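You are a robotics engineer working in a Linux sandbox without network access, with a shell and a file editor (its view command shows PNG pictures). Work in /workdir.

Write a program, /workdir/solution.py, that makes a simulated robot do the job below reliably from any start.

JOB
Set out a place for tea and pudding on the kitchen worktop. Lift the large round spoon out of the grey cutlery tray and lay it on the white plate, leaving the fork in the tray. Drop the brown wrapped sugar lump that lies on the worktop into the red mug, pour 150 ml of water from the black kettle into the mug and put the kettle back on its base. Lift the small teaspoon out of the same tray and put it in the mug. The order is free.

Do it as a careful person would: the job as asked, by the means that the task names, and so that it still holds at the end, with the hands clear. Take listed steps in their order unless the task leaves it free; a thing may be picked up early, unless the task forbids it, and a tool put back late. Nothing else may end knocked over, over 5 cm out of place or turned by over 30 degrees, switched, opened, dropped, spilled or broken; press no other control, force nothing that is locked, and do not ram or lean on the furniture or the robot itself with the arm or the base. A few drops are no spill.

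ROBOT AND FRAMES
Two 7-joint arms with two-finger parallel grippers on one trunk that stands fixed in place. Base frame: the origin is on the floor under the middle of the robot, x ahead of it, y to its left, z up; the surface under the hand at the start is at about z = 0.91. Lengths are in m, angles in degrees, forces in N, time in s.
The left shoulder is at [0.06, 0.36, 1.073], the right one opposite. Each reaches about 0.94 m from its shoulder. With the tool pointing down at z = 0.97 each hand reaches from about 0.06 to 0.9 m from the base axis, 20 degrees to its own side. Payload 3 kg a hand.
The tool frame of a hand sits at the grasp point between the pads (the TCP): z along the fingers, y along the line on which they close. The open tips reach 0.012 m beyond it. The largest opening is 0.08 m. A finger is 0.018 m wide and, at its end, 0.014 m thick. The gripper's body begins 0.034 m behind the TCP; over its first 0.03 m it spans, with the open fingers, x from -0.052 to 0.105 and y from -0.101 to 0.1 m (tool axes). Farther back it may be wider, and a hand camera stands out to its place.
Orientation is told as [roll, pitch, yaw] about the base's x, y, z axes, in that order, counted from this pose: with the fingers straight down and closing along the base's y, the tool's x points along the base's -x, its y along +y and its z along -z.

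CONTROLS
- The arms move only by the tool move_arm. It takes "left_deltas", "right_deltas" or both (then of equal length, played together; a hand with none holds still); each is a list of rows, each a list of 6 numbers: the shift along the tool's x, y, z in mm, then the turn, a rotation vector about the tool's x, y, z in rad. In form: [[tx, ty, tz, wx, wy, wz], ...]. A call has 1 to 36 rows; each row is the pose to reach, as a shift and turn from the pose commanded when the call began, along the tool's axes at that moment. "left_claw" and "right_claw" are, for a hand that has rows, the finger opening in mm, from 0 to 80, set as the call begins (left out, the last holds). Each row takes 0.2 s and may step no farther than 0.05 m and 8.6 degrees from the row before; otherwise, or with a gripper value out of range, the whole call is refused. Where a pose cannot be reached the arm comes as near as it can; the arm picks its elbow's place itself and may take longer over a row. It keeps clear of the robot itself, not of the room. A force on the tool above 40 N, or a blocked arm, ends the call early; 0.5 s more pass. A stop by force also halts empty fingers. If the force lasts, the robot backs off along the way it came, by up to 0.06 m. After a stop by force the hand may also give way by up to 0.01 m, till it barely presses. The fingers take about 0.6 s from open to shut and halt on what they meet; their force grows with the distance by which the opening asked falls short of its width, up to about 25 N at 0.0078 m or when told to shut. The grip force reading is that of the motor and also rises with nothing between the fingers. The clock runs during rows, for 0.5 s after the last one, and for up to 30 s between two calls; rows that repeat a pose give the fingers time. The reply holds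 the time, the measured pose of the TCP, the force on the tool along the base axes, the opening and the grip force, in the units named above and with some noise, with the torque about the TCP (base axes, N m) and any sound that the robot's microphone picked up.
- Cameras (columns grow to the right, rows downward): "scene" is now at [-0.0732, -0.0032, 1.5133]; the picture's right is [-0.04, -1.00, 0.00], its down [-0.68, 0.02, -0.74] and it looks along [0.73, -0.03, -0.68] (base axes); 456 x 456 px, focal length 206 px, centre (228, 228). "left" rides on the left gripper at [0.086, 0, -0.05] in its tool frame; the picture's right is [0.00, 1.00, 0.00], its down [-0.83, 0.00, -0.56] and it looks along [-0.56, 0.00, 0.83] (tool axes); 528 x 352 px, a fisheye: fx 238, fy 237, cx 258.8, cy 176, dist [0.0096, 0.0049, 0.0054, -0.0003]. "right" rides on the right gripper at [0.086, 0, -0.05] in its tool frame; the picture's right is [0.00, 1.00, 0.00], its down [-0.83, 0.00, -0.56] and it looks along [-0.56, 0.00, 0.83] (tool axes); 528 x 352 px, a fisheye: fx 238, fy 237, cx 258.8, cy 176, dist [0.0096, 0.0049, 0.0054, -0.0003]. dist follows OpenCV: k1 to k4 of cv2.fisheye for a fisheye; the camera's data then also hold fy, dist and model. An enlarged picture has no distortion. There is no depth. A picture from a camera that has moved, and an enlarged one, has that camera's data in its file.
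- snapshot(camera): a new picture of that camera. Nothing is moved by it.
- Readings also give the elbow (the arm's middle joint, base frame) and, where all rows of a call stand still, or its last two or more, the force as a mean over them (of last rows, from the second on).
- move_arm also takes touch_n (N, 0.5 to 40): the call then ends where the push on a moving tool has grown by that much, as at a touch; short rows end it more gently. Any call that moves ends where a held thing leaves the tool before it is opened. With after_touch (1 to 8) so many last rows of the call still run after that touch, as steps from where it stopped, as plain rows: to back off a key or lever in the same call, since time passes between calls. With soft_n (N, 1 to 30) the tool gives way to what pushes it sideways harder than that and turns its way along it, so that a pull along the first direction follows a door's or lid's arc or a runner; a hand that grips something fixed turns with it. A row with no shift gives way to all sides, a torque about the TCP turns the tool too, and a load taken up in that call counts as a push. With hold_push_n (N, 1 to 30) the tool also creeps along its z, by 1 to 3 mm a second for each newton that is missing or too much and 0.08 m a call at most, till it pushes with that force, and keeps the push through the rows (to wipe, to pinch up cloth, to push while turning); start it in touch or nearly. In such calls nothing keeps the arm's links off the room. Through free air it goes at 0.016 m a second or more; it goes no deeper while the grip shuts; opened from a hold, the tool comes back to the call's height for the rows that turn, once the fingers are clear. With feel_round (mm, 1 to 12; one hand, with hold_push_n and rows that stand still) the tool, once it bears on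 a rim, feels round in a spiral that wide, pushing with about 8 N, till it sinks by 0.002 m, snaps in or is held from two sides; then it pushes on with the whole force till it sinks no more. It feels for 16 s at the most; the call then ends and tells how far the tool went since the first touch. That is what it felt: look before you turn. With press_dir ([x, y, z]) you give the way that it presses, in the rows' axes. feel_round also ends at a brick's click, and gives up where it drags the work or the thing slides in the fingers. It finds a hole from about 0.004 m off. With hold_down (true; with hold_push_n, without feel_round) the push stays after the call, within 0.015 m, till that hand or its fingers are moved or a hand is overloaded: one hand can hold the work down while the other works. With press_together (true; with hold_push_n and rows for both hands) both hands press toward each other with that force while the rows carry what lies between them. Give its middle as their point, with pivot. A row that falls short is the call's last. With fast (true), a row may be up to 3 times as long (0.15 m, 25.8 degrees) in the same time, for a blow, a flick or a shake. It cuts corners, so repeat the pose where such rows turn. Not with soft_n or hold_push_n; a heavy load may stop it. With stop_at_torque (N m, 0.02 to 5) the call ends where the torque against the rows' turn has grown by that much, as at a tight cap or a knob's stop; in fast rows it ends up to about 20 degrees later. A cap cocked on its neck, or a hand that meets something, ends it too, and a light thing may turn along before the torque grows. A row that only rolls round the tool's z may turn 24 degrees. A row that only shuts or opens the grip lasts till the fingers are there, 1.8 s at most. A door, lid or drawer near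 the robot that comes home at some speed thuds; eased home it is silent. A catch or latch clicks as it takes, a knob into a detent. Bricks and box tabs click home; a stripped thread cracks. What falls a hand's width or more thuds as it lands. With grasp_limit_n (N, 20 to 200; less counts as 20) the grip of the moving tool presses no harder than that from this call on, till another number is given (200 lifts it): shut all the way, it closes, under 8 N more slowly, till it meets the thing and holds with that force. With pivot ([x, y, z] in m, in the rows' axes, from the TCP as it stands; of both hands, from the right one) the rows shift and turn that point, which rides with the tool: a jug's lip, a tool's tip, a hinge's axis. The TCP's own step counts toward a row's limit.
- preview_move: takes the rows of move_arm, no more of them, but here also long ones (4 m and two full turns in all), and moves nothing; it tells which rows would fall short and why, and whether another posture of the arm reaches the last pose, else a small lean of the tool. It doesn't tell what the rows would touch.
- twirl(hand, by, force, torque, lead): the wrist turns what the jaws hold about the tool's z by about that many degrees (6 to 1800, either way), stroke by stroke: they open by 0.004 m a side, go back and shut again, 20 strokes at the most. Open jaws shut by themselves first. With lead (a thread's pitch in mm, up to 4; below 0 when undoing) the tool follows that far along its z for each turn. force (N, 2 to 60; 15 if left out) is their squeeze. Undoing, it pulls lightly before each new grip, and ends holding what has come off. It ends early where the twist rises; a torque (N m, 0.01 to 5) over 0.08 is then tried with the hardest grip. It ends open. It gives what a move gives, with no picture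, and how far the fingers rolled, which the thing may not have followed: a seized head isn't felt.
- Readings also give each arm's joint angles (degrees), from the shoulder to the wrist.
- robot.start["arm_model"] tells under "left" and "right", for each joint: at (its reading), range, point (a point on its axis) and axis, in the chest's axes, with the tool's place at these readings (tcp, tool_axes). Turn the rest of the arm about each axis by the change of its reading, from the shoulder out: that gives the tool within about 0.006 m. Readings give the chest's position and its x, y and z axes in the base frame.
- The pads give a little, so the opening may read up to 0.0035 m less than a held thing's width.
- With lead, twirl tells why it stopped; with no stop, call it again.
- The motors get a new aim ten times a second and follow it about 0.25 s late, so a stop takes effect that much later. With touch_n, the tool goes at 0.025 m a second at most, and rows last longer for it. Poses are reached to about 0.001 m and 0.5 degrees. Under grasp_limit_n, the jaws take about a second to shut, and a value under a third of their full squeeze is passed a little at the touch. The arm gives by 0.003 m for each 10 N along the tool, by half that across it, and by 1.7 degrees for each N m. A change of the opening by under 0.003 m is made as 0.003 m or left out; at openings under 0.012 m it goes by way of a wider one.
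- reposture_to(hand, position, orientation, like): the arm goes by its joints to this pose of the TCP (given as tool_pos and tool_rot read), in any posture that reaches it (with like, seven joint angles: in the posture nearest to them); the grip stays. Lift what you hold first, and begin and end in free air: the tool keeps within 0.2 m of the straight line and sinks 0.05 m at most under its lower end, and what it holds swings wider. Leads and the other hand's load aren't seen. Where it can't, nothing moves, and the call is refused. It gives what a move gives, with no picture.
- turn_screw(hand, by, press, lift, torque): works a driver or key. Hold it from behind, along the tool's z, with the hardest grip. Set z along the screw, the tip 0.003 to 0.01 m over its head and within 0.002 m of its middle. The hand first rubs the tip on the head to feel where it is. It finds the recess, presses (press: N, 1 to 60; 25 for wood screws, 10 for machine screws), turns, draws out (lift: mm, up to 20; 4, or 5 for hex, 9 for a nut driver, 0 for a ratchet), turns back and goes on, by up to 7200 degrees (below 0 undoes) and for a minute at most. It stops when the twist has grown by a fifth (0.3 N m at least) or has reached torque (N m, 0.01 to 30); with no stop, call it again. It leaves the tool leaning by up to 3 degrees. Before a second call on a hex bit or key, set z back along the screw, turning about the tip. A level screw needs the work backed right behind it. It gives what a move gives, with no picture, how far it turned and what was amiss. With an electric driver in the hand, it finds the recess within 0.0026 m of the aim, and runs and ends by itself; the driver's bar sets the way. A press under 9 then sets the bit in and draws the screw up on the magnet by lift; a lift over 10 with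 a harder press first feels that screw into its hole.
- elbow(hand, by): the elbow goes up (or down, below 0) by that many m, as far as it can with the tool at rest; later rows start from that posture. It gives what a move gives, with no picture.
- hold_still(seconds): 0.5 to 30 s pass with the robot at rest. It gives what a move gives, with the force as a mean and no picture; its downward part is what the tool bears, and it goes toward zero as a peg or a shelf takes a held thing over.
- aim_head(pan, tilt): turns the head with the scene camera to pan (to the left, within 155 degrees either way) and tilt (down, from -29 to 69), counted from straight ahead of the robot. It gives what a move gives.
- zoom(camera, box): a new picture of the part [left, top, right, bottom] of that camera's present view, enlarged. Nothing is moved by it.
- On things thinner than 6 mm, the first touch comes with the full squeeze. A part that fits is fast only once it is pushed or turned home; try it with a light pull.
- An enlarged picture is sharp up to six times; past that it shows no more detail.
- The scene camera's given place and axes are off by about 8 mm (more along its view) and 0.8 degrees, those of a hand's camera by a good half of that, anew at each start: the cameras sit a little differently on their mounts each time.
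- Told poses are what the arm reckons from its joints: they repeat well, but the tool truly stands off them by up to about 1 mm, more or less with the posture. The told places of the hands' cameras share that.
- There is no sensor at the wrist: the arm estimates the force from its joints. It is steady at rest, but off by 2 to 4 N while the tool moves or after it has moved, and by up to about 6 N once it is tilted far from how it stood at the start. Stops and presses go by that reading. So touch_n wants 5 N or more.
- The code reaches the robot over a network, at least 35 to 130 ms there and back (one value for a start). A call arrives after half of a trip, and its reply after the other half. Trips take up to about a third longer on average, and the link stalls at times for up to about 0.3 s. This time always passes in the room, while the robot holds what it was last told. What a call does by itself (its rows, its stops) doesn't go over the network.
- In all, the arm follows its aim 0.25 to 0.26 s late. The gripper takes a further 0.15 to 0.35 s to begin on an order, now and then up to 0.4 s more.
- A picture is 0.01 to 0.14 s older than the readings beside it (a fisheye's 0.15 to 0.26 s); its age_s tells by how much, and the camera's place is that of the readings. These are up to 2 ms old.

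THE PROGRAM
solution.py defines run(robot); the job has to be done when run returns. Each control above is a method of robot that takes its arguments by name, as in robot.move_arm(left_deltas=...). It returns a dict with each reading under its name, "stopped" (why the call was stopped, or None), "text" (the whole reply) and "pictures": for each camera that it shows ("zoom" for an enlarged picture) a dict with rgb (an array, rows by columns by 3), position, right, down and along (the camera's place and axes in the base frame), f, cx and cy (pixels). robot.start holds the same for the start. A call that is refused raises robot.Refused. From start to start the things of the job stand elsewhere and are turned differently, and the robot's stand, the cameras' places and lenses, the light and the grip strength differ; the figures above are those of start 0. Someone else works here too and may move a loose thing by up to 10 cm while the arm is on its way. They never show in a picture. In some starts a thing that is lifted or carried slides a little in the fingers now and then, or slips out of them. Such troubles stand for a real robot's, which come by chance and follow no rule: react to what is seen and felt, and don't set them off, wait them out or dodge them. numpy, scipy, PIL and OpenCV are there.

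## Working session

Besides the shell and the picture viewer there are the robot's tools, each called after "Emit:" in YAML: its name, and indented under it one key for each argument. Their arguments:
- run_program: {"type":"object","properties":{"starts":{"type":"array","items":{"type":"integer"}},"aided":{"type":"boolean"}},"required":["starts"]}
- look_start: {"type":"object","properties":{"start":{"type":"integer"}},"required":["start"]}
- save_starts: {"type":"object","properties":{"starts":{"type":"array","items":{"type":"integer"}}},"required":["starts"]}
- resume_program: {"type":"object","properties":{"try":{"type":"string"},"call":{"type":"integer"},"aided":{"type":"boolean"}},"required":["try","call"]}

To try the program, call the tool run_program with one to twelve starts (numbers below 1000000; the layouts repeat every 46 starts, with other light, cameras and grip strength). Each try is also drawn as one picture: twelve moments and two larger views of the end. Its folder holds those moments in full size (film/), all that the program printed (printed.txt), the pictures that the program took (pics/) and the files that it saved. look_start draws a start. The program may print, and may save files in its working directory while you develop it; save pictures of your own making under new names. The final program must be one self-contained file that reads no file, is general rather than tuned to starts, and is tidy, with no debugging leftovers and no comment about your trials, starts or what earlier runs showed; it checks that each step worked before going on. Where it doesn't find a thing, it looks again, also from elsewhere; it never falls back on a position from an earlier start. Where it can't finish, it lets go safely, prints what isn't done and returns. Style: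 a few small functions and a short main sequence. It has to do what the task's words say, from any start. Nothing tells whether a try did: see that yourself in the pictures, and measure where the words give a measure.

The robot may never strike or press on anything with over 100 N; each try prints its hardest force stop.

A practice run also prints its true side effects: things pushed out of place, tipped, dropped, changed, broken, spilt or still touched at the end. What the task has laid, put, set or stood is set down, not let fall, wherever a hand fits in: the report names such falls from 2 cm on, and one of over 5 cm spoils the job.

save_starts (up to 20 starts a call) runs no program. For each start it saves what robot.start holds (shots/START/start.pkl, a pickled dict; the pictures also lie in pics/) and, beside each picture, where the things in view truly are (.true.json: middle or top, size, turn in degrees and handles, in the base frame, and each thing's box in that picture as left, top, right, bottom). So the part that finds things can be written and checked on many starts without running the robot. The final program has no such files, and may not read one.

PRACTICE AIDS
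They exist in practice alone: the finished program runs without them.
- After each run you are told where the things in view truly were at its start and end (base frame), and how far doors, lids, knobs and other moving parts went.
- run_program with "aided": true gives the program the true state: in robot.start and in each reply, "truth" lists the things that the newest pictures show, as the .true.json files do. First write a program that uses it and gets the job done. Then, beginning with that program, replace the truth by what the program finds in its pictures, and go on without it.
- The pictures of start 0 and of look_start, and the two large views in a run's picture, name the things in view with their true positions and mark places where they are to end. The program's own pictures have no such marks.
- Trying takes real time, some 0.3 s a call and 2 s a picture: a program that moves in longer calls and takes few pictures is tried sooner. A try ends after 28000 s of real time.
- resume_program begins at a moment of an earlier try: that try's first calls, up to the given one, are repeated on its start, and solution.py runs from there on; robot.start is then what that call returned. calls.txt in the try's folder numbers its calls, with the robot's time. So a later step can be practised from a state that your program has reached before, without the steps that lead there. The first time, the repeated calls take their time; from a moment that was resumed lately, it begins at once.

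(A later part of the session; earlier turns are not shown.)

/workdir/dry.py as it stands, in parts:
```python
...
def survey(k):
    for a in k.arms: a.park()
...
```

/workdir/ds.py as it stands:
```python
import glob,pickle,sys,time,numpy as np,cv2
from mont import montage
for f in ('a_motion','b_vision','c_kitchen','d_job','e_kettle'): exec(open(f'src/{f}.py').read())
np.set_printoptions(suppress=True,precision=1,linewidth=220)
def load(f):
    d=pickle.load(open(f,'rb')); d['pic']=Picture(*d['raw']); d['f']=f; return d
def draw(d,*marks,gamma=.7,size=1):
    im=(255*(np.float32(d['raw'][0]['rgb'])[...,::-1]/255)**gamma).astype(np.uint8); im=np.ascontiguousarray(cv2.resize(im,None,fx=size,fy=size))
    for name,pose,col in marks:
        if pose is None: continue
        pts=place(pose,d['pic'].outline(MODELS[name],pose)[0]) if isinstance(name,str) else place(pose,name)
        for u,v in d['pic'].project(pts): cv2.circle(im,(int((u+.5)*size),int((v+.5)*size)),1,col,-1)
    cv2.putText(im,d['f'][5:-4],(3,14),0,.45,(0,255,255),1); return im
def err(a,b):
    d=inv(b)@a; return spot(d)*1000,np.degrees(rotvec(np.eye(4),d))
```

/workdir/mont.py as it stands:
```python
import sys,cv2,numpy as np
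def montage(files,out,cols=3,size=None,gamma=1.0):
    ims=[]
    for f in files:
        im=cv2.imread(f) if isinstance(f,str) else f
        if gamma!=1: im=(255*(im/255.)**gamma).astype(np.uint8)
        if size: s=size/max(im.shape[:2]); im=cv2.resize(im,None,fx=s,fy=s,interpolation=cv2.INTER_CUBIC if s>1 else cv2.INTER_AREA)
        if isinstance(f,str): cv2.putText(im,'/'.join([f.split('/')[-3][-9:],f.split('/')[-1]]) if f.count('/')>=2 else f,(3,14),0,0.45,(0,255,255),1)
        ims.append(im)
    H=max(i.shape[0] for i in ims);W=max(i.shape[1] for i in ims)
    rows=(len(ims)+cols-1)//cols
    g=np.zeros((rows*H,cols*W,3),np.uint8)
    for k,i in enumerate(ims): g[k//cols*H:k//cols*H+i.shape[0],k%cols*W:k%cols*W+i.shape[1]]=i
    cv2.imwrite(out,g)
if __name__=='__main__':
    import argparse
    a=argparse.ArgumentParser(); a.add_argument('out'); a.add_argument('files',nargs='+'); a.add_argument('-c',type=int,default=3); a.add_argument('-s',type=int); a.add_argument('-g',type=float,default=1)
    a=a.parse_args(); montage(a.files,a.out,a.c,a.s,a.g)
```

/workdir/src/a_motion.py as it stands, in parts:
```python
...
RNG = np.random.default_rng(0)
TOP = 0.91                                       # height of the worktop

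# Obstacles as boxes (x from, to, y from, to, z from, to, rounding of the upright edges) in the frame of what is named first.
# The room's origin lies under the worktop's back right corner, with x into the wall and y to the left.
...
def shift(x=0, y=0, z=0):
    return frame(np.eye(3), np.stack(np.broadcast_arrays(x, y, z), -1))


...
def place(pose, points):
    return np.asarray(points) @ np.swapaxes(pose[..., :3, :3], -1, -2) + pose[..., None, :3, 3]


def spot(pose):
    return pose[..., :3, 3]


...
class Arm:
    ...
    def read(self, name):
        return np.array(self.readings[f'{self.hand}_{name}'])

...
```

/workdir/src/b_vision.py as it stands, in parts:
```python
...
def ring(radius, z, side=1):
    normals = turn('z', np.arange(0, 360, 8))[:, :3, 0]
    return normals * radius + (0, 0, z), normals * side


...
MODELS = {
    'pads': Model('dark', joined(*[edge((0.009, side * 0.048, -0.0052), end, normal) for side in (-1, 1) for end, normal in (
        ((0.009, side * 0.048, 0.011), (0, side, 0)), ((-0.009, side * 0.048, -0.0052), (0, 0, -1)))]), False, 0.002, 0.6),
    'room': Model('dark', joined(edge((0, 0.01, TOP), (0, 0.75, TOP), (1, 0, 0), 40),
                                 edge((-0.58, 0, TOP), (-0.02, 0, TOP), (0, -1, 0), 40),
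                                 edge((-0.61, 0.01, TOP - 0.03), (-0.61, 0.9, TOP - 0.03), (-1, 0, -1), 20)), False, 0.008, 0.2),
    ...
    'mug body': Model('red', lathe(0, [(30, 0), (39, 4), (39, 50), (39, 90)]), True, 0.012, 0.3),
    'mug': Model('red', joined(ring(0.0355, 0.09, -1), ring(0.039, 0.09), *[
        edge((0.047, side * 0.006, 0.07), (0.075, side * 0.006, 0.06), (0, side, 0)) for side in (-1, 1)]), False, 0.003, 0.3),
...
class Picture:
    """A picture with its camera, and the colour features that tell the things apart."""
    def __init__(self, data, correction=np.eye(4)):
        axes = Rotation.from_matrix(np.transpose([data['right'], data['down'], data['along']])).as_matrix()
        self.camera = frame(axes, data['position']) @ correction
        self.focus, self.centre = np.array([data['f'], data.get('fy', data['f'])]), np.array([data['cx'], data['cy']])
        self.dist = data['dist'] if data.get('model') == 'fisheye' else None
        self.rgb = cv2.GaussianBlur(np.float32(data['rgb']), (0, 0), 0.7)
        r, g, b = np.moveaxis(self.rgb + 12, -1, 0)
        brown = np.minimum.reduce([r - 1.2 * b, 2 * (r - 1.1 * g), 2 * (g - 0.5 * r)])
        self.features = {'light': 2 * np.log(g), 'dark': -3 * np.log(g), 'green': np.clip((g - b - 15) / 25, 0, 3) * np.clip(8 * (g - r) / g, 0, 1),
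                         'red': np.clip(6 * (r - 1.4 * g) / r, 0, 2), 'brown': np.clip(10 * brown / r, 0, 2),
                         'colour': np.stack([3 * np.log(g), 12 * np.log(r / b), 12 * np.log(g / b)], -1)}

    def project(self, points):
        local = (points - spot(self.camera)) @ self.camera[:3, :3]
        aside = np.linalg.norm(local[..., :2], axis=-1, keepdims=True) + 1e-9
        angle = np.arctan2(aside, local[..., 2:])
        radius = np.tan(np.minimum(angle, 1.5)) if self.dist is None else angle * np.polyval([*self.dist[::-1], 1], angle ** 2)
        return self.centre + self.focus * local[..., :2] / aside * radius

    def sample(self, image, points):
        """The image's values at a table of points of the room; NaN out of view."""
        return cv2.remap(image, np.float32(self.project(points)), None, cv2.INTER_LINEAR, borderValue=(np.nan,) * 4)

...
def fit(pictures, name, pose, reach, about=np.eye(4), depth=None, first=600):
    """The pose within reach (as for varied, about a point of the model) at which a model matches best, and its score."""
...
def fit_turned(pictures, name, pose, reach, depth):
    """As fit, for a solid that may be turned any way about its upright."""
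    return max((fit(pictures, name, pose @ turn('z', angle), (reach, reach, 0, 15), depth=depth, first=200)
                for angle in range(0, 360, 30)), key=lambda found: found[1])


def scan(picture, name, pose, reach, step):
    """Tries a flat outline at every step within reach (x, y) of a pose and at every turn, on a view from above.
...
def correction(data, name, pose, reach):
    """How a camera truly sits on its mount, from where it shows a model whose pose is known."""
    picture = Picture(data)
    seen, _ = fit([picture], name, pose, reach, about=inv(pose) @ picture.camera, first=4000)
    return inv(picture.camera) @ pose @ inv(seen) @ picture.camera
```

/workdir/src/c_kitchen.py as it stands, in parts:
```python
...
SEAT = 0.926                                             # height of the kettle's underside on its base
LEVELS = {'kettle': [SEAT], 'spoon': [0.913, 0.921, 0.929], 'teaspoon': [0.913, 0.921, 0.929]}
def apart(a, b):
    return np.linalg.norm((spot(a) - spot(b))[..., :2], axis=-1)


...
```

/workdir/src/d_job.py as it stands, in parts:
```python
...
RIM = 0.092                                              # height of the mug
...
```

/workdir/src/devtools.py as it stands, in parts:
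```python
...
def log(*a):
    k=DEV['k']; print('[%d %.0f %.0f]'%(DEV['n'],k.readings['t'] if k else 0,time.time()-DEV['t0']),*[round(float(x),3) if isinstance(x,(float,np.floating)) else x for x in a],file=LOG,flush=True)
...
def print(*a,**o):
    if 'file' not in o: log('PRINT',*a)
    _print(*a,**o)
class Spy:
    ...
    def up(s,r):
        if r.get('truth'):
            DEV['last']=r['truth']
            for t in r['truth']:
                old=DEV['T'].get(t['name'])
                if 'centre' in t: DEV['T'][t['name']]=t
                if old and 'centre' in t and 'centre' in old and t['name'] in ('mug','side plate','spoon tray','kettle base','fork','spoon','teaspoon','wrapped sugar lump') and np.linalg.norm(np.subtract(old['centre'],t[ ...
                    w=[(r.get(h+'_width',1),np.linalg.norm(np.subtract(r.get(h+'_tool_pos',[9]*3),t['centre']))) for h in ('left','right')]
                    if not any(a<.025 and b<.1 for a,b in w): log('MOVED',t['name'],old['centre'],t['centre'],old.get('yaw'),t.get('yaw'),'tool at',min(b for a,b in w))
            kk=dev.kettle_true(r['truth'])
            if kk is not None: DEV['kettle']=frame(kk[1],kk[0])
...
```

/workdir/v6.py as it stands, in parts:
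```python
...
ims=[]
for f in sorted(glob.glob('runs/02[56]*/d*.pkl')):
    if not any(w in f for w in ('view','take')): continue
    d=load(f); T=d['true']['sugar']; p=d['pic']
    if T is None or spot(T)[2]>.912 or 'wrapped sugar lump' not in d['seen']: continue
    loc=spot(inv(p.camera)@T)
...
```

View /workdir/mine/m.png

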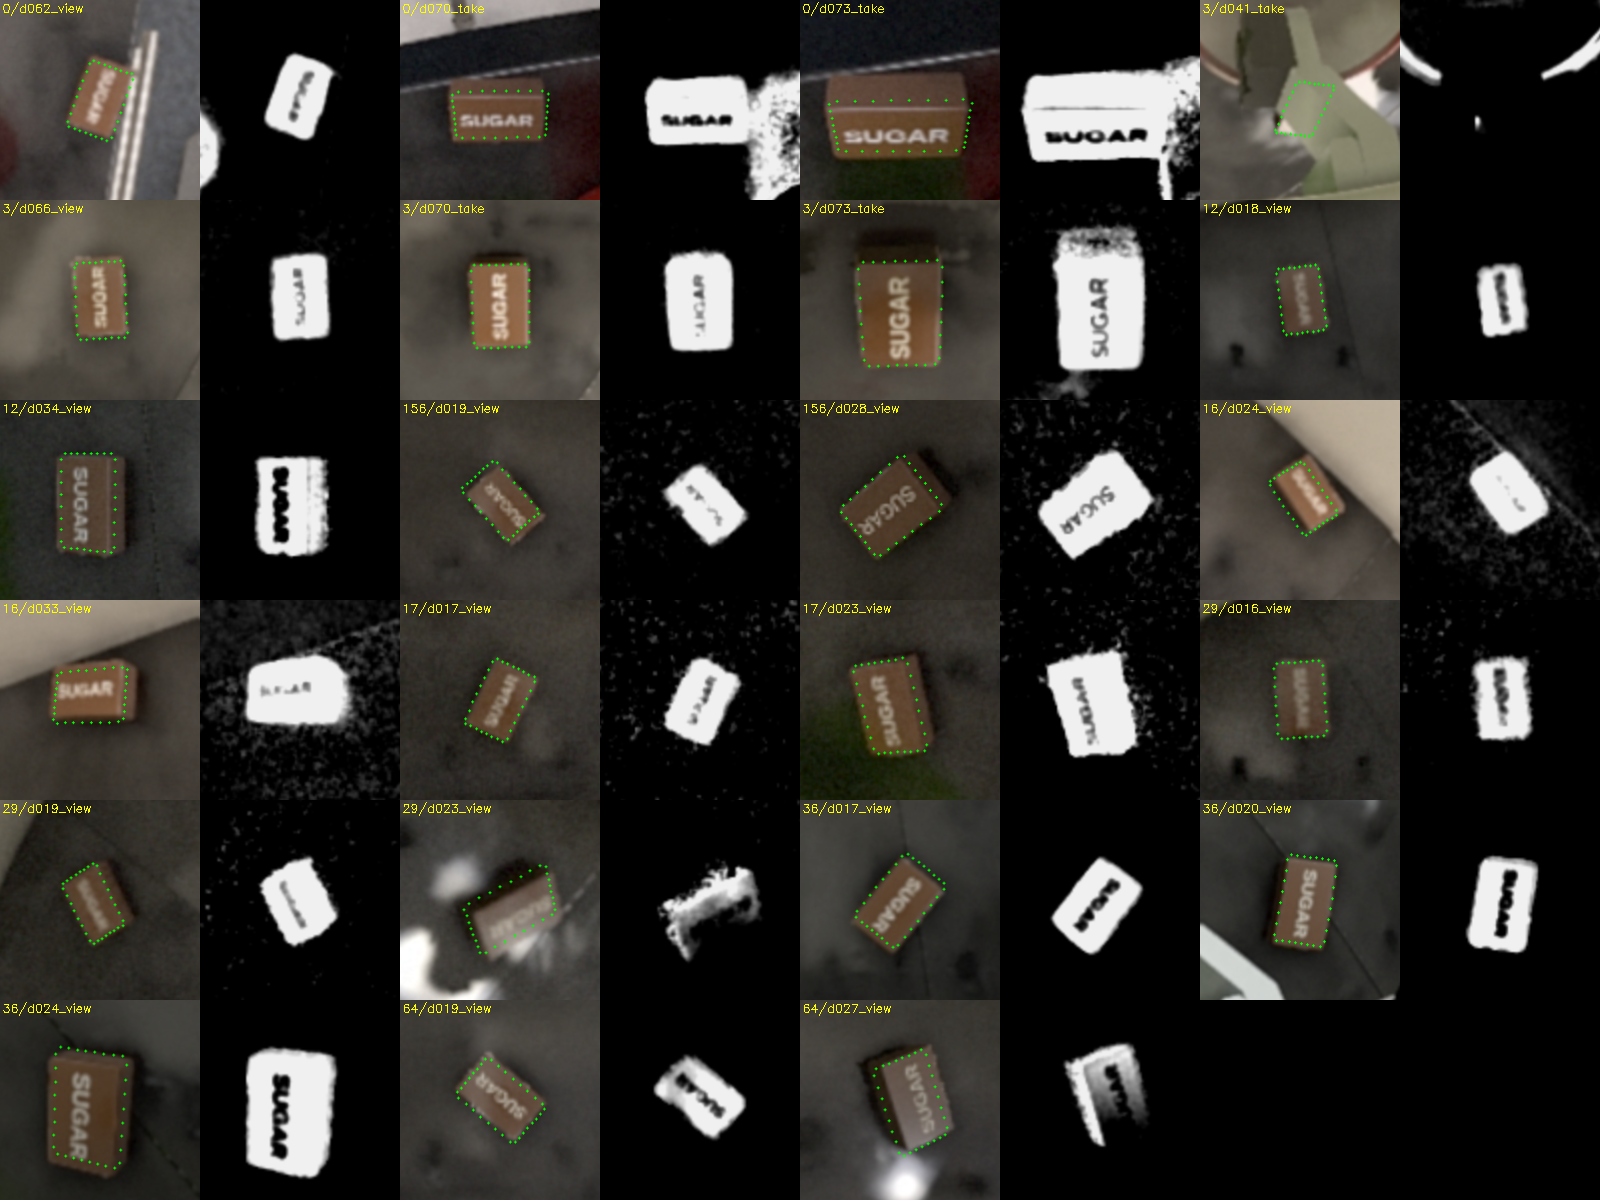

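```bash
cd /workdir && python3 - <<'E'
import re
s=open('src/b_vision.py').read()
old=s[s.index("        r, g, b = np.moveaxis(self.rgb + 12"):s.index("    def project")]
new='''        r, g, b = np.moveaxis(self.rgb + 12, -1, 0)
        red = np.clip((r - 1.5 * g - 8) / 25, 0, 2)
        brown = np.clip(10 * np.minimum.reduce([r - 1.2 * b, 2 * (r - 1.1 * g), 2 * (g - 0.5 * r)]) / r, 0, 2)
        self.features = {'light': 2 * np.log(g), 'dark': -3 * np.log(g), 'red': red,
                         'brown': brown * ~ndimage.maximum_filter(r > 1.9 * g, 9),
                         'colour': np.stack([3 * np.log(g), 12 * np.log(r / b), 12 * np.log(g / b)], -1)}

'''
s=s.replace(old,new).replace("ring(0.0355, 0.09, -1), ring(0.039, 0.09)","ring(0.0356, RIM, -1), ring(0.0397, RIM)")
open('src/b_vision.py','w').write(s)
s=open('src/a_motion.py').read()
s=s.replace("# height of the worktop\n","# height of the worktop\nRIM = 0.092                                      # height of the mug\n")
open('src/a_motion.py','w').write(s)
E
cat > v7.py <<'E'
from ds import *
name=sys.argv[1]; full={'sugar':'wrapped sugar lump','plate':'side plate'}.get(name,name)
for f in sorted(glob.glob('runs/02[56]*/d*.pkl')):
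    if any(w in f for w in ('survey','set_k','stroke','lift')) or ('pour' in f and int(f[-12:-9])%5): continue
    d=load(f); T=d['true'][name]; p=d['pic']
    if T is None or full not in d['seen'] or p.dist is None: continue
    loc=spot(inv(p.camera)@T@shift(z=.09*(name=='mug')))
    if np.linalg.norm(loc)>.33 or loc[2]<.6*np.linalg.norm(loc) or spot(T)[2]>(.912 if name=='sugar' else .93): continue
    c=shift(*spot(T)); t=time.time()
    a,sa=scan(p,name,c,(.009,.009),.0015); b,sb=scan(p,name,c,(.13,.13),.0015)
    others=[scan(p,name,c@shift(x,y),(.04,.04),.0015)[1] for x in (-.09,0,.09) for y in (-.09,0,.09) if x or y]
    g,sg=fit([p],name,a,(.003,.003,.006*(name in LEVELS),5))
    e=err(g,T); print(f[9:-4].replace('start',''),'here %.2f best %.2f off %.0f other %.2f fit %.2f'%(sa,sb,apart(b,T)*1000,max(others),sg),e[0][:3],e[1][2].round(),'lean %.0f dist %.2f'%(np.degrees(np.arccos(-(p.camera[:3,:3]@loc)[2]/np.linalg.norm(loc))),np.linalg.norm(loc)))
E
export OMP_NUM_THREADS=1 OPENBLAS_NUM_THREADS=1; (python3 v7.py sugar > mine/a.txt &  python3 v7.py mug > mine/b.txt; wait); cat mine/a.txt; echo; cat mine/b.txt
```

```text
0/d047_move_mug here 0.51 best 0.51 off 6 other 0.41 fit 0.39 [-5.9 -1.1  0. ] 59.0 lean 32 dist 0.29
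0/d062_view here 0.79 best 0.79 off 2 other 0.37 fit 0.61 [-1.8 -1.5  0. ] -179.0 lean 1 dist 0.23
0/d070_take here 0.59 best 0.59 off 71 other 0.59 fit 0.45 [-7.9  1.   0. ] -95.0 lean 37 dist 0.18
0/d073_take here 0.71 best 0.71 off 5 other 0.46 fit 0.55 [-2.2 -4.   0. ] 179.0 lean 51 dist 0.13
3/d038_take here 0.36 best 0.45 off 64 other 0.37 fit 0.26 [5.2 4.2 0. ] -2.0 lean 29 dist 0.30
3/d041_take here 0.12 best 0.50 off 132 other 0.50 fit 0.06 [1.4 0.1 0. ] -66.0 lean 40 dist 0.27
3/d050_move_mug here 0.48 best 0.49 off 10 other 0.29 fit 0.38 [-9.6 -0.2  0. ] 114.0 lean 36 dist 0.33
3/d066_view here 0.78 best 0.78 off 2 other 0.60 fit 0.59 [1.8 0.2 0. ] -2.0 lean 1 dist 0.22
3/d070_take here 0.67 best 0.67 off 2 other 0.45 fit 0.48 [3.5 1.  0. ] 0.0 lean 17 dist 0.19
3/d073_take here 0.72 best 0.72 off 0 other 0.52 fit 0.56 [-1.5  0.1  0. ] -1.0 lean 30 dist 0.14
12/d018_view here 0.81 best 0.81 off 0 other 0.44 fit 0.66 [0.2 0.3 0. ] 178.0 lean 3 dist 0.25
12/d022_view here 0.54 best 0.54 off 6 other 0.33 fit 0.40 [-5.9 -1.4  0. ] -5.0 lean 53 dist 0.32
12/d034_view here 0.71 best 0.71 off 2 other 0.37 fit 0.54 [ 1.6 -1.6  0. ] -179.0 lean 31 dist 0.17
156/d019_view here 0.79 best 0.79 off 3 other 0.62 fit 0.61 [-3.8 -0.9  0. ] -1.0 lean 1 dist 0.24
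156/d028_view here 0.63 best 0.63 off 2 other 0.26 fit 0.52 [2.2 0.4 0. ] -3.0 lean 32 dist 0.17
16/d024_view here 0.53 best 0.54 off 10 other 0.42 fit 0.37 [-8.5  3.4  0. ] -82.0 lean 12 dist 0.26
16/d033_view here 0.48 best 0.50 off 15 other 0.46 fit 0.38 [-4.4  4.4  0. ] 180.0 lean 34 dist 0.20
17/d017_view here 0.76 best 0.76 off 0 other 0.57 fit 0.58 [-0.2 -0.6  0. ] -178.0 lean 2 dist 0.23
17/d023_view here 0.61 best 0.61 off 2 other 0.33 fit 0.47 [0.1 2.4 0. ] -176.0 lean 31 dist 0.18
29/d013_view here 0.59 best 0.59 off 8 other 0.12 fit 0.46 [-7.9  2.4  0. ] -111.0 lean 34 dist 0.32
29/d016_view here 0.81 best 0.81 off 1 other 0.43 fit 0.65 [0.3 0.8 0. ] 180.0 lean 2 dist 0.22
29/d019_view here 0.63 best 0.63 off 8 other 0.41 fit 0.49 [-6.5  3.1  0. ] 85.0 lean 28 dist 0.26
29/d023_view here 0.52 best 0.52 off 1 other 0.36 fit 0.40 [-1.   1.5  0. ] 178.0 lean 38 dist 0.18
36/d014_view here 0.47 best 0.48 off 11 other 0.00 fit 0.38 [10.1  1.8  0. ] 87.0 lean 24 dist 0.31
36/d017_view here 0.84 best 0.84 off 2 other 0.54 fit 0.67 [ 2.9 -0.1  0. ] 1.0 lean 0 dist 0.20
36/d020_view here 0.81 best 0.81 off 1 other 0.39 fit 0.59 [ 2.2 -1.6  0. ] 0.0 lean 17 dist 0.22
36/d024_view here 0.71 best 0.71 off 2 other 0.52 fit 0.48 [ 3.8 -2.3  0. ] -0.0 lean 29 dist 0.15
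64/d019_view here 0.80 best 0.80 off 2 other 0.53 fit 0.64 [ 1.1 -1.5  0. ] 1.0 lean 1 dist 0.22
64/d023_view here 0.54 best 0.54 off 10 other 0.34 fit 0.41 [-9.1  0.1  0. ] -17.0 lean 53 dist 0.31
64/d027_view here 0.54 best 0.54 off 2 other 0.36 fit 0.39 [ 3.3 -0.6  0. ] -3.0 lean 30 dist 0.18

0/d017_view here 0.43 best 0.43 off 2 other 0.09 fit 0.21 [-0.9  1.2  0. ] 2.0 lean 2 dist 0.18
0/d032_view here 0.33 best 0.33 off 2 other 0.10 fit 0.20 [-1.   0.3  0. ] 1.0 lean 1 dist 0.23
0/d036_take here 0.38 best 0.38 off 1 other 0.10 fit 0.19 [-0.2  0.1  0. ] 4.0 lean 19 dist 0.16
0/d039_take here 0.17 best 0.17 off 3 other 0.10 fit 0.08 [-1.  -3.1  0. ] -118.0 lean 37 dist 0.12
0/d047_move_mug here 0.54 best 0.54 off 1 other 0.12 fit 0.30 [-1.4 -0.4  0. ] -9.0 lean 19 dist 0.16
0/d059_view here 0.62 best 0.62 off 0 other 0.16 fit 0.42 [-0.5  0.4  0. ] 1.0 lean 1 dist 0.23
0/d062_view here 0.47 best 0.47 off 2 other 0.16 fit 0.30 [-0.6  2.7  0. ] 13.0 lean 36 dist 0.18
0/d070_take here 0.11 best 0.21 off 92 other 0.21 fit 0.06 [6.1 8.2 0. ] 81.0 lean 75 dist 0.21
0/d073_take here 0.00 best 0.00 off 182 other 0.00 fit 0.01 [-5.   9.1  0. ] -126.0 lean 93 dist 0.19
0/d078_bring here 0.67 best 0.67 off 1 other 0.19 fit 0.45 [0.4 1.1 0. ] 15.0 lean 32 dist 0.16
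0/d084_view here 0.78 best 0.78 off 1 other 0.17 fit 0.60 [0.7 1.  0. ] 2.0 lean 1 dist 0.17
0/d093_view here 0.04 best 0.11 off 63 other 0.11 fit 0.01 [12.7  3.2  0. ] -55.0 lean 52 dist 0.24
0/d139_view here 0.77 best 0.77 off 0 other 0.17 fit 0.60 [-0.1  0.7  0. ] 1.0 lean 2 dist 0.17
0/d220_pour here 0.25 best 0.25 off 2 other 0.13 fit 0.17 [ 1.7 -0.2  0. ] -16.0 lean 22 dist 0.29
0/d250_pour here 0.14 best 0.14 off 1 other 0.06 fit 0.09 [-0.8 -0.3  0. ] 99.0 lean 7 dist 0.28
0/d280_pour here 0.16 best 0.16 off 0 other 0.09 fit 0.13 [-0.3  0.2  0. ] -170.0 lean 3 dist 0.26
0/d296_gauge here 0.38 best 0.38 off 2 other 0.13 fit 0.37 [-0.2 -0.6  0. ] 105.0 lean 13 dist 0.26
0/d330_pour here 0.19 best 0.19 off 0 other 0.09 fit 0.15 [0.4 0.2 0. ] 28.0 lean 11 dist 0.24
0/d334_gauge here 0.38 best 0.38 off 0 other 0.13 fit 0.32 [-0.1 -0.4  0. ] -173.0 lean 13 dist 0.26
0/d410_view here 0.67 best 0.67 off 0 other 0.15 fit 0.46 [-0.5  0.8  0. ] 2.0 lean 2 dist 0.18
0/d435_bring here 0.53 best 0.53 off 0 other 0.17 fit 0.38 [0.5 0.4 0. ] 6.0 lean 21 dist 0.15
0/d438_stand_teaspoon here 0.17 best 0.18 off 13 other 0.14 fit 0.07 [  3.8 -10.2   0. ] -70.0 lean 90 dist 0.08
0/d443_stand_teaspoon here 0.35 best 0.35 off 2 other 0.14 fit 0.25 [-1.1  1.1  0. ] 120.0 lean 74 dist 0.16
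0/d447_view here 0.68 best 0.68 off 0 other 0.17 fit 0.50 [-0.4  0.1  0. ] 1.0 lean 2 dist 0.19
0/d458_view here 0.60 best 0.60 off 0 other 0.15 fit 0.40 [-0.6  0.6  0. ] 1.0 lean 1 dist 0.21
0/d476_view here 0.64 best 0.64 off 2 other 0.16 fit 0.45 [-0.6  0.7  0. ] 2.0 lean 2 dist 0.19
0/d489_view here 0.58 best 0.58 off 0 other 0.16 fit 0.38 [-0.7  0.4  0. ] 2.0 lean 1 dist 0.23
3/d020_view here 0.26 best 0.26 off 2 other 0.07 fit 0.10 [0.2 1.8 0. ] -4.0 lean 1 dist 0.22
3/d034_view here 0.42 best 0.42 off 2 other 0.09 fit 0.22 [1.  1.2 0. ] -3.0 lean 1 dist 0.22
3/d038_take here 0.41 best 0.41 off 2 other 0.09 fit 0.20 [1.1 1.8 0. ] 0.0 lean 14 dist 0.18
3/d041_take here 0.28 best 0.28 off 3 other 0.11 fit 0.15 [-0.1  2.9  0. ] 3.0 lean 27 dist 0.13
3/d050_move_mug here 0.66 best 0.66 off 2 other 0.16 fit 0.46 [1.  1.6 0. ] -1.0 lean 12 dist 0.18
3/d063_view here 0.68 best 0.68 off 2 other 0.16 fit 0.46 [1.  1.5 0. ] 0.0 lean 1 dist 0.20
3/d070_take here 0.03 best 0.14 off 92 other 0.14 fit 0.02 [ 2.1 11.   0. ] 45.0 lean 69 dist 0.26
3/d078_bring here 0.67 best 0.67 off 2 other 0.18 fit 0.46 [0.8 1.3 0. ] 13.0 lean 33 dist 0.17
3/d084_view here 0.72 best 0.72 off 2 other 0.15 fit 0.54 [0.7 1.4 0. ] -0.0 lean 1 dist 0.14
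3/d118_lay_spoon here 0.19 best 0.19 off 2 other 0.16 fit 0.10 [-0.4  1.8  0. ] -149.0 lean 65 dist 0.24
3/d139_view here 0.69 best 0.69 off 2 other 0.16 fit 0.48 [1.1 1.3 0. ] 0.0 lean 1 dist 0.20
3/d230_pour here 0.16 best 0.16 off 1 other 0.09 fit 0.08 [0.6 1.4 0. ] 0.0 lean 13 dist 0.29
3/d260_pour here 0.25 best 0.25 off 1 other 0.13 fit 0.15 [1.6 0.6 0. ] -1.0 lean 4 dist 0.25
3/d282_gauge here 0.16 best 0.16 off 0 other 0.07 fit 0.07 [-0.2  0.4  0. ] 39.0 lean 23 dist 0.26
3/d302_gauge here 0.19 best 0.19 off 0 other 0.10 fit 0.09 [-0.3 -0.5  0. ] 44.0 lean 23 dist 0.27
3/d322_gauge here 0.17 best 0.17 off 0 other 0.08 fit 0.09 [-0.5 -0.9  0. ] 41.0 lean 22 dist 0.27
3/d342_gauge here 0.13 best 0.13 off 0 other 0.09 fit 0.06 [-0.7 -0.9  0. ] 39.0 lean 21 dist 0.27
3/d401_view here 0.64 best 0.64 off 1 other 0.13 fit 0.45 [1.5 0.3 0. ] 1.0 lean 17 dist 0.19
3/d420_view here 0.62 best 0.62 off 1 other 0.13 fit 0.43 [1.7 0.6 0. ] 1.0 lean 19 dist 0.18
3/d440_view here 0.72 best 0.72 off 1 other 0.15 fit 0.49 [1.  0.3 0. ] -1.0 lean 6 dist 0.18
3/d463_view here 0.66 best 0.66 off 1 other 0.18 fit 0.45 [-0.6  1.   0. ] 0.0 lean 18 dist 0.24
3/d482_view here 0.64 best 0.64 off 0 other 0.15 fit 0.37 [ 0.7 -0.7  0. ] -1.0 lean 20 dist 0.18
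3/d499_view here 0.63 best 0.63 off 0 other 0.18 fit 0.42 [-0.4  0.3  0. ] -0.0 lean 16 dist 0.21
12/d015_view here 0.55 best 0.55 off 2 other 0.12 fit 0.32 [0.8 1.7 0. ] -2.0 lean 1 dist 0.20
12/d018_view here 0.15 best 0.15 off 79 other 0.15 fit 0.07 [-4.3 -2.1  0. ] -142.0 lean 44 dist 0.23
12/d022_view here 0.34 best 0.34 off 5 other 0.13 fit 0.18 [2.8 2.5 0. ] 6.0 lean 42 dist 0.14
156/d016_view here 0.62 best 0.62 off 2 other 0.12 fit 0.38 [-1.7  0.8  0. ] -1.0 lean 1 dist 0.22
156/d019_view here 0.13 best 0.16 off 75 other 0.16 fit 0.06 [ 0.5 -0.9  0. ] -54.0 lean 53 dist 0.25
156/d023_view here 0.59 best 0.59 off 5 other 0.15 fit 0.40 [-3.8 -2.4  0. ] -153.0 lean 45 dist 0.14
16/d020_view here 0.37 best 0.37 off 2 other 0.11 fit 0.20 [-1.6 -2.5  0. ] -1.0 lean 1 dist 0.20
16/d024_view here 0.24 best 0.24 off 2 other 0.14 fit 0.14 [-3.7 -0.3  0. ] 163.0 lean 36 dist 0.20
16/d027_view here 0.69 best 0.69 off 3 other 0.20 fit 0.44 [-2.2 -0.6  0. ] 2.0 lean 38 dist 0.17
17/d013_view here 0.69 best 0.69 off 2 other 0.15 fit 0.47 [ 2.1 -0.7  0. ] -0.0 lean 7 dist 0.22
17/d017_view here 0.42 best 0.42 off 3 other 0.14 fit 0.25 [-1.2 -3.3  0. ] -153.0 lean 50 dist 0.22
17/d020_view here 0.56 best 0.56 off 3 other 0.16 fit 0.36 [ 2.8 -0.5  0. ] -160.0 lean 37 dist 0.16
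29/d013_view here 0.73 best 0.73 off 0 other 0.15 fit 0.50 [ 0.2 -0.4  0. ] 0.0 lean 2 dist 0.18
29/d019_view here 0.49 best 0.49 off 2 other 0.19 fit 0.30 [ 0.1 -1.3  0. ] -16.0 lean 38 dist 0.18
36/d014_view here 0.60 best 0.60 off 2 other 0.16 fit 0.40 [-0.7 -1.6  0. ] -0.0 lean 10 dist 0.19
36/d020_view here 0.49 best 0.49 off 1 other 0.18 fit 0.27 [-0.2 -1.3  0. ] -14.0 lean 39 dist 0.16
64/d016_view here 0.60 best 0.60 off 3 other 0.12 fit 0.36 [ 1.4 -2.4  0. ] 3.0 lean 2 dist 0.23
64/d023_view here 0.36 best 0.36 off 3 other 0.15 fit 0.19 [ 2.5 -1.9  0. ] 14.0 lean 39 dist 0.13
```

```bash
cd /workdir && cat > v8.py <<'E'
from ds import *
# colours: sugar top, worktop around, mug rim
for f in sorted(glob.glob('runs/02[56]*/d*.pkl')):
    if not any(w in f for w in ('view','take','survey')): continue
    d=load(f); T=d['true']['sugar']; p=d['pic']
    if T is None or spot(T)[2]>.912 or 'wrapped sugar lump' not in d['seen']: continue
    loc=spot(inv(p.camera)@T)
    if 'survey' not in f and (np.linalg.norm(loc)>.28 or loc[2]<.8*np.linalg.norm(loc)): continue
    if 'survey' in f: T=fit([p],'sugar',T,(.03,.03))[0]
    c=lambda pts:np.nanmedian(p.sample(p.rgb,place(T,pts)[None])[0],0)
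    a=c([(x,y,.012) for x in (-.012,-.004,.004,.012) for y in (-.007,.007)]); b=c(ring(.035,0)[0])
    L=lambda c:(np.log((c[0]+12)/(c[1]+12)).round(2),np.log((c[1]+12)/(c[2]+12)).round(2))
    print(f[9:-4].replace('start','').ljust(18),a.round(),'%.2f %.2f'%L(a),' ground',b.round(),'%.2f %.2f'%L(b))
E
export OMP_NUM_THREADS=1 OPENBLAS_NUM_THREADS=1; python3 v8.py 2>&1 | grep -v Warn
```

```text
0/d011_survey      [84. 66. 54.] 0.21 0.17  ground [27. 25. 25.] 0.06 0.01
0/d025_survey      [83. 66. 54.] 0.19 0.18  ground [29. 24. 24.] 0.13 0.01
0/d054_survey      [84. 66. 52.] 0.21 0.19  ground [27. 23. 21.] 0.10 0.05
0/d062_view        [104.  65.  45.] 0.41 0.30  ground [48. 44. 42.] 0.08 0.04
0/d070_take        [70. 42. 25.] 0.42 0.37  ground [19. 15. 15.] 0.14 -0.00
0/d073_take        [66. 43. 20.] 0.36 0.54  ground [11.  8.  7.] 0.13 0.07
3/d012_survey      [28. 14. 12.] 0.44 0.09  ground [27. 16. 14.] 0.32 0.09
3/d027_survey      [46. 31. 23.] 0.29 0.21  ground [27. 24. 17.] 0.10 0.21
3/d041_take        [118. 117.  90.] 0.01 0.24  ground [84. 77. 64.] 0.07 0.16
3/d057_survey      [44. 31. 22.] 0.26 0.25  ground [24. 25. 18.] -0.03 0.20
3/d066_view        [92. 61. 39.] 0.35 0.35  ground [66. 59. 51.] 0.09 0.12
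3/d070_take        [110.  68.  41.] 0.43 0.41  ground [49. 45. 38.] 0.07 0.12
3/d073_take        [68. 40. 24.] 0.44 0.35  ground [41. 37. 32.] 0.08 0.12
12/d011_survey     [34. 28. 22.] 0.15 0.17  ground [15. 16. 13.] -0.04 0.10
12/d018_view       [56. 40. 30.] 0.27 0.21  ground [26. 25. 23.] 0.03 0.05
12/d034_view       [51. 37. 26.] 0.26 0.26  ground [21. 21. 20.] -0.01 0.05
156/d010_survey    [42. 30. 19.] 0.26 0.29  ground [17. 16. 13.] 0.05 0.11
156/d019_view      [64. 44. 31.] 0.30 0.27  ground [31. 28. 25.] 0.07 0.08
156/d028_view      [47. 31. 19.] 0.31 0.33  ground [23. 20. 16.] 0.09 0.13
16/d016_survey     [39. 26. 18.] 0.29 0.23  ground [29. 25. 20.] 0.09 0.13
16/d024_view       [101.  69.  49.] 0.33 0.29  ground [52. 46. 39.] 0.10 0.12
16/d033_view       [84. 51. 30.] 0.42 0.42  ground [36. 32. 26.] 0.09 0.13
17/d009_survey     [37. 25. 16.] 0.28 0.26  ground [26. 23. 18.] 0.08 0.17
17/d017_view       [60. 38. 22.] 0.37 0.38  ground [28. 26. 22.] 0.05 0.11
17/d023_view       [64. 40. 23.] 0.37 0.40  ground [26. 23. 18.] 0.09 0.13
29/d009_survey     [33. 21. 13.] 0.31 0.28  ground [19. 17. 13.] 0.06 0.14
29/d016_view       [53. 38. 26.] 0.27 0.26  ground [24. 22. 19.] 0.03 0.09
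29/d023_view       [80. 67. 57.] 0.15 0.13  ground [36. 35. 31.] 0.03 0.08
36/d009_survey     [49. 36. 24.] 0.24 0.29  ground [22. 21. 17.] 0.03 0.13
36/d017_view       [63. 41. 25.] 0.35 0.37  ground [28. 28. 26.] 0.01 0.06
36/d024_view       [48. 30. 17.] 0.35 0.37  ground [18. 18. 15.] 0.00 0.10
6/d009_survey      [38. 28. 21.] 0.22 0.17  ground [24. 22. 19.] 0.05 0.09
64/d010_survey     [50. 34. 22.] 0.30 0.29  ground [20. 20. 17.] 0.01 0.07
64/d019_view       [69. 49. 37.] 0.28 0.22  ground [33. 31. 28.] 0.05 0.06
64/d027_view       [70. 58. 52.] 0.16 0.09  ground [33. 31. 27.] 0.04 0.09
```

```bash
cd /workdir && python3 - <<'E'
s=open('src/b_vision.py').read()
old=s[s.index("        r, g, b = np.moveaxis(self.rgb + 12"):s.index("    def project")]
new='''        r, g, b = np.moveaxis(np.log(self.rgb + 12), -1, 0)
        red, yellow = (tint - np.median(tint[g < 5]) for tint in (r - g, g - b))
        brown = np.clip(12 * np.minimum(red - 0.06, yellow), 0, 2) * (ndimage.maximum_filter(red, 7) < 0.6)
        self.features = {'light': 2 * g, 'dark': -3 * g, 'red': np.clip(4 * red - 0.8, 0, 2), 'brown': brown,
                         'colour': np.stack([3 * g, 12 * (r - b), 12 * (g - b)], -1)}

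'''
s=s.replace(old,new)
open('src/b_vision.py','w').write(s)
E
cat > v9.py <<'E'
from ds import *
import json
MODELS['kettle body']=MODELS['kettle body']._replace(depth=.006)
for f in sorted(glob.glob('runs/026*/*survey.pkl'))+sorted(glob.glob('runs/025*/d0[01]*survey.pkl'))+sorted(glob.glob('runs/025*/d0[58]*survey.pkl')):
    d=load(f); T=d['true']; run=f.rsplit('/',1)[0]; sc=sorted(glob.glob(run+'/pics/*scene.png'))[1]
    data=json.load(open(sc[:-3]+'json')); data['rgb']=cv2.imread(sc)[...,::-1]; room=d['poses']['room']
    p=Picture(d['raw'][0],correction(data,'room',room,(0,0,0,2,2,2))); out=f[9:-11].ljust(14); t=time.time()
    for name in ('plate','tray','sugar','mug'):
        pose,s=scan(p,name,room@shift(-.3,.45,TOP),(.3,.45),.003 if name in('plate','tray') else .0025); e=err(pose,T[name])
        out+=f' {name} {s:.2f} {np.linalg.norm(e[0][:2]):3.0f}'+(f' {e[1][2]:4.0f}' if name in('mug','tray') else '')+' |'
    out+=' %.0fs'%(time.time()-t); t=time.time()
    pose,s=fit([p],'kettle body',room@shift(-.3,.45,SEAT),(.3,.45),depth=.02,first=6000); e1=err(pose,T['kettle'])
    pose,s=fit_turned([p],'kettle body',pose,.03,.006); e=err(pose,T['kettle'])
    print(out,f'kettle {s:.2f} {np.linalg.norm(e1[0]):.0f}',e[0][:2],e[1][2].round(),'%.0fs'%(time.time()-t),flush=True)
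E
export OMP_NUM_THREADS=1 OPENBLAS_NUM_THREADS=1; (python3 v7.py sugar > mine/a.txt &  python3 v9.py > mine/b.txt; wait); cut -c1-62 mine/a.txt | paste - -; echo; cat mine/b.txt
```

```text
0/d047_move_mug here 0.49 best 0.49 off 3 other 0.28 fit 0.37 	0/d062_view here 0.81 best 0.81 off 2 other 0.20 fit 0.65 [-1.
0/d070_take here 0.72 best 0.72 off 3 other 0.30 fit 0.54 [-1.	0/d073_take here 0.76 best 0.76 off 5 other 0.37 fit 0.59 [-1.
3/d038_take here 0.22 best 0.29 off 133 other 0.29 fit 0.12 [4	3/d041_take here 0.06 best 0.21 off 84 other 0.21 fit 0.02 [-1
3/d050_move_mug here 0.58 best 0.58 off 5 other 0.06 fit 0.44 	3/d066_view here 0.80 best 0.80 off 2 other 0.18 fit 0.61 [2.1
3/d070_take here 0.79 best 0.79 off 1 other 0.07 fit 0.65 [1.3	3/d073_take here 0.79 best 0.79 off 0 other 0.02 fit 0.65 [0.3
12/d018_view here 0.76 best 0.76 off 0 other 0.05 fit 0.58 [-0	12/d022_view here 0.57 best 0.57 off 8 other 0.21 fit 0.45 [ 7
12/d034_view here 0.76 best 0.76 off 3 other 0.16 fit 0.60 [ 1	156/d019_view here 0.74 best 0.74 off 3 other 0.09 fit 0.55 [-
156/d028_view here 0.74 best 0.74 off 0 other 0.01 fit 0.61 [0	16/d024_view here 0.76 best 0.76 off 3 other 0.05 fit 0.60 [-1
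16/d033_view here 0.70 best 0.70 off 3 other 0.23 fit 0.54 [-3	17/d017_view here 0.78 best 0.78 off 0 other 0.29 fit 0.63 [-0
17/d023_view here 0.78 best 0.78 off 1 other 0.06 fit 0.61 [-0	29/d013_view here 0.63 best 0.63 off 0 other 0.09 fit 0.47 [0.
29/d016_view here 0.77 best 0.77 off 1 other 0.11 fit 0.58 [0.	29/d019_view here 0.63 best 0.63 off 1 other 0.15 fit 0.49 [ 0
29/d023_view here 0.41 best 0.41 off 1 other 0.05 fit 0.26 [ 1	36/d014_view here 0.46 best 0.46 off 6 other 0.00 fit 0.36 [ 4
36/d017_view here 0.84 best 0.84 off 2 other 0.22 fit 0.67 [ 3	36/d020_view here 0.80 best 0.80 off 3 other 0.08 fit 0.61 [ 2
36/d024_view here 0.78 best 0.78 off 3 other 0.11 fit 0.57 [ 2	64/d019_view here 0.69 best 0.69 off 2 other 0.07 fit 0.50 [ 1
64/d023_view here 0.62 best 0.62 off 8 other 0.19 fit 0.46 [ 8	64/d027_view here 0.48 best 0.48 off 3 other 0.05 fit 0.31 [3.

start12/d011   plate 0.91   5 | tray 0.75  13  179 | sugar 0.61   2 | mug 0.24   3   21 | 2s kettle 0.55 40 [-4.2 -7.6] 0.0 10s
start156/d010  plate 0.90   3 | tray 0.67   6    0 | sugar 0.60   2 | mug 0.27   9  141 | 2s kettle 0.67 30 [-2.1  0.8] -1.0 11sTraceback (most recent call last):
    m, n = a.shape[-2:]
    ^^^^
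ValueError: not enough values to unpack (expected 2, got 0)

During handling of the above exception, another exception occurred:

Traceback (most recent call last):
  File "/workdir/v9.py", line 9, in <module>
    pose,s=scan(p,name,room@shift(-.3,.45,TOP),(.3,.45),.003 if name in('plate','tray') else .0025); e=err(pose,T[name])
                                                                                                       ~~~^^^^^^^^^^^^^^
  File "/workdir/ds.py", line 15, in err
    d=inv(b)@a; return spot(d)*1000,np.degrees(rotvec(np.eye(4),d))
      ~~~^^^
numpy.linalg.LinAlgError: 0-dimensional array given. Array must be at least two-dimensional
```

```bash
cd /workdir && cat > v9.py <<'E'
from ds import *
import json
for f in sorted(glob.glob('runs/026*/*survey.pkl'))+sorted(glob.glob('runs/025*/d0[01]*survey.pkl'))+sorted(glob.glob('runs/025*/d0[58]*survey.pkl')):
    d=load(f); T=d['true']; run=f.rsplit('/',1)[0]; sc=sorted(glob.glob(run+'/pics/*scene.png'))[1]
    data=json.load(open(sc[:-3]+'json')); data['rgb']=cv2.imread(sc)[...,::-1]; room=d['poses']['room']
    p=Picture(d['raw'][0],correction(data,'room',room,(0,0,0,2,2,2))); out=f[9:-11].ljust(14); t=time.time()
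    for name in ('plate','tray','sugar','mug'):
        pose,s=scan(p,name,room@shift(-.3,.45,TOP),(.3,.45),.003 if name in('plate','tray') else .002)
        if T[name] is None: out+=f' {name} {s:.2f} ??? |'; continue
        e=err(pose,T[name])
        out+=f' {name} {s:.2f} {np.linalg.norm(e[0][:2]):3.0f}'+(f' {e[1][2]:4.0f}' if name in('tray') else '')+' |'
    pose,s=fit([p],'mug body',room@shift(-.3,.45,TOP),(.3,.45),depth=.012,first=6000); out+=' body %.2f %3.0f'%(s,np.linalg.norm(err(pose,T['mug'])[0]))
    pose,s=fit([p],'kettle body',room@shift(-.3,.45,SEAT),(.3,.45),depth=.02,first=6000); e1=err(pose,T['kettle'])
    pose,s=fit_turned([p],'kettle body',pose,.04,.006); e=err(pose,T['kettle'])
    print(out,f'kettle {s:.2f} {np.linalg.norm(e1[0]):.0f}',e[0][:2],e[1][2].round(),'%.0fs'%(time.time()-t),flush=True)
E
export OMP_NUM_THREADS=1 OPENBLAS_NUM_THREADS=1; (python3 v7.py mug > mine/a.txt &  python3 v9.py > mine/b.txt; wait); awk '{print $1,$3,$5,$7,$9}' mine/a.txt | paste - - - -; echo; cat mine/b.txt
```

```text
0/d017_view 0.73 0.73 2 0.16	0/d032_view 0.62 0.62 1 0.15	0/d036_take 0.63 0.63 1 0.17	0/d039_take 0.37 0.37 2 0.17
0/d047_move_mug 0.67 0.67 1 0.17	0/d059_view 0.72 0.72 0 0.17	0/d062_view 0.57 0.57 2 0.16	0/d070_take 0.22 0.22 6 0.22
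0/d073_take 0.00 0.00 182 0.00	0/d078_bring 0.68 0.68 1 0.17	0/d084_view 0.79 0.79 1 0.17	0/d093_view 0.04 0.15 122 0.15
0/d139_view 0.77 0.77 0 0.17	0/d220_pour 0.26 0.26 2 0.15	0/d250_pour 0.23 0.23 1 0.11	0/d280_pour 0.23 0.23 2 0.10
0/d296_gauge 0.35 0.35 2 0.15	0/d330_pour 0.24 0.24 2 0.11	0/d334_gauge 0.35 0.35 2 0.14	0/d410_view 0.75 0.75 0 0.17
0/d435_bring 0.53 0.53 0 0.17	0/d438_stand_teaspoon 0.14 0.14 11 0.11	0/d443_stand_teaspoon 0.41 0.41 2 0.17	0/d447_view 0.73 0.73 0 0.18
0/d458_view 0.71 0.71 2 0.17	0/d476_view 0.71 0.71 2 0.17	0/d489_view 0.67 0.67 0 0.18	3/d020_view 0.65 0.65 2 0.14
3/d034_view 0.66 0.66 2 0.14	3/d038_take 0.66 0.66 2 0.16	3/d041_take 0.45 0.45 2 0.16	3/d050_move_mug 0.69 0.69 2 0.17
3/d063_view 0.74 0.74 2 0.16	3/d070_take 0.04 0.19 98 0.19	3/d078_bring 0.64 0.64 2 0.18	3/d084_view 0.75 0.75 2 0.16
3/d118_lay_spoon 0.29 0.29 8 0.17	3/d139_view 0.73 0.73 2 0.16	3/d230_pour 0.31 0.31 2 0.16	3/d260_pour 0.39 0.39 1 0.16
3/d282_gauge 0.32 0.32 0 0.13	3/d302_gauge 0.32 0.32 0 0.16	3/d322_gauge 0.32 0.32 0 0.16	3/d342_gauge 0.31 0.31 0 0.16
3/d401_view 0.72 0.72 1 0.16	3/d420_view 0.70 0.70 1 0.17	3/d440_view 0.78 0.78 1 0.17	3/d463_view 0.65 0.65 1 0.19
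3/d482_view 0.70 0.70 0 0.21	3/d499_view 0.64 0.64 1 0.19	12/d015_view 0.75 0.75 2 0.16	12/d018_view 0.10 0.15 34 0.15
12/d022_view 0.56 0.56 3 0.16	156/d016_view 0.78 0.78 2 0.15	156/d019_view 0.10 0.16 75 0.16	156/d023_view 0.65 0.65 5 0.15
16/d020_view 0.66 0.66 2 0.15	16/d024_view 0.43 0.43 2 0.15	16/d027_view 0.63 0.63 3 0.18	17/d013_view 0.76 0.76 2 0.16
17/d017_view 0.61 0.61 3 0.17	17/d020_view 0.64 0.64 3 0.18	29/d013_view 0.77 0.77 0 0.16	29/d019_view 0.51 0.51 0 0.19
36/d014_view 0.75 0.75 2 0.18	36/d020_view 0.60 0.60 0 0.18	64/d016_view 0.74 0.74 3 0.16	64/d023_view 0.56 0.56 3 0.16

start12/d011   plate 0.91   5 | tray 0.75  13  179 | sugar 0.62   2 | mug 0.23   3 | body 0.70  39 kettle 0.55 40 [-4.2 -7.6] 0.0 13s
start156/d010  plate 0.90   3 | tray 0.67   6 -180 | sugar 0.56   2 | mug 0.25   9 | body 0.70  29 kettle 0.67 20 [-1.5  6.4] -4.0 13s
start16/d016   plate 0.88   7 | tray 0.64 ??? | sugar 0.59   3 | mug 0.20 143 | body 0.70  40 kettle 0.65 30 [ 0.2 10.7] -7.0 16s
start17/d009   plate 0.87   3 | tray 0.63  15  -90 | sugar 0.54   8 | mug 0.26  10 | body 0.53  39 kettle 0.60 27 [ 5.4 10.4] -4.0 17s
start29/d009   plate 0.89   7 | tray 0.64   9   -0 | sugar 0.64   9 | mug 0.21  10 | body 0.69  32 kettle 0.65 27 [ 5.5 -1.9] -2.0 17s
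start36/d009   plate 0.92   7 | tray 0.73  14  180 | sugar 0.59  12 | mug 0.27   3 | body 0.57  29 kettle 0.62 59 [ -1.1 -15.1] 3.0 19s
start6/d009    plate 0.91   2 | tray 0.69   2  180 | sugar 0.56   4 | mug 0.24   2 | body 0.60  45 kettle 0.68 18 [5.7 7.2] -2.0 17s
start64/d010   plate 0.90   6 | tray 0.66  12  180 | sugar 0.55   4 | mug 0.28   5 | body 0.70  36 kettle 0.68 25 [ 1.6 -3.3] -2.0 18s
start0/d011    plate 0.85   4 | tray 0.67  14  -90 | sugar 0.66   3 | mug 0.20  80 | body 0.57  42 kettle 0.67 26 [ 1.7 14. ] -6.0 16s
start3/d012    plate 0.91   3 | tray 0.65  12  -90 | sugar 0.63   3 | mug 0.28   4 | body 0.58  78 kettle 0.70 38 [0.5 2.3] -3.0 16s
start0/d054    plate 0.84   4 | tray 0.65  14   90 | sugar 0.63   9 | mug 0.22   7 | body 0.56  36 kettle 0.67 7 [ 2.1 14.3] -6.0 16s
start0/d089    plate 0.84   4 | tray 0.67  14  -90 | sugar 0.24 156 | mug 0.22   7 | body 0.56  36 kettle 0.67 7 [ 1.8 15.3] -7.0 17s
start3/d057    plate 0.91   5 | tray 0.65  10  178 | sugar 0.68   2 | mug 0.36   6 | body 0.59  31 kettle 0.69 21 [0.8 2.6] -4.0 15s
```

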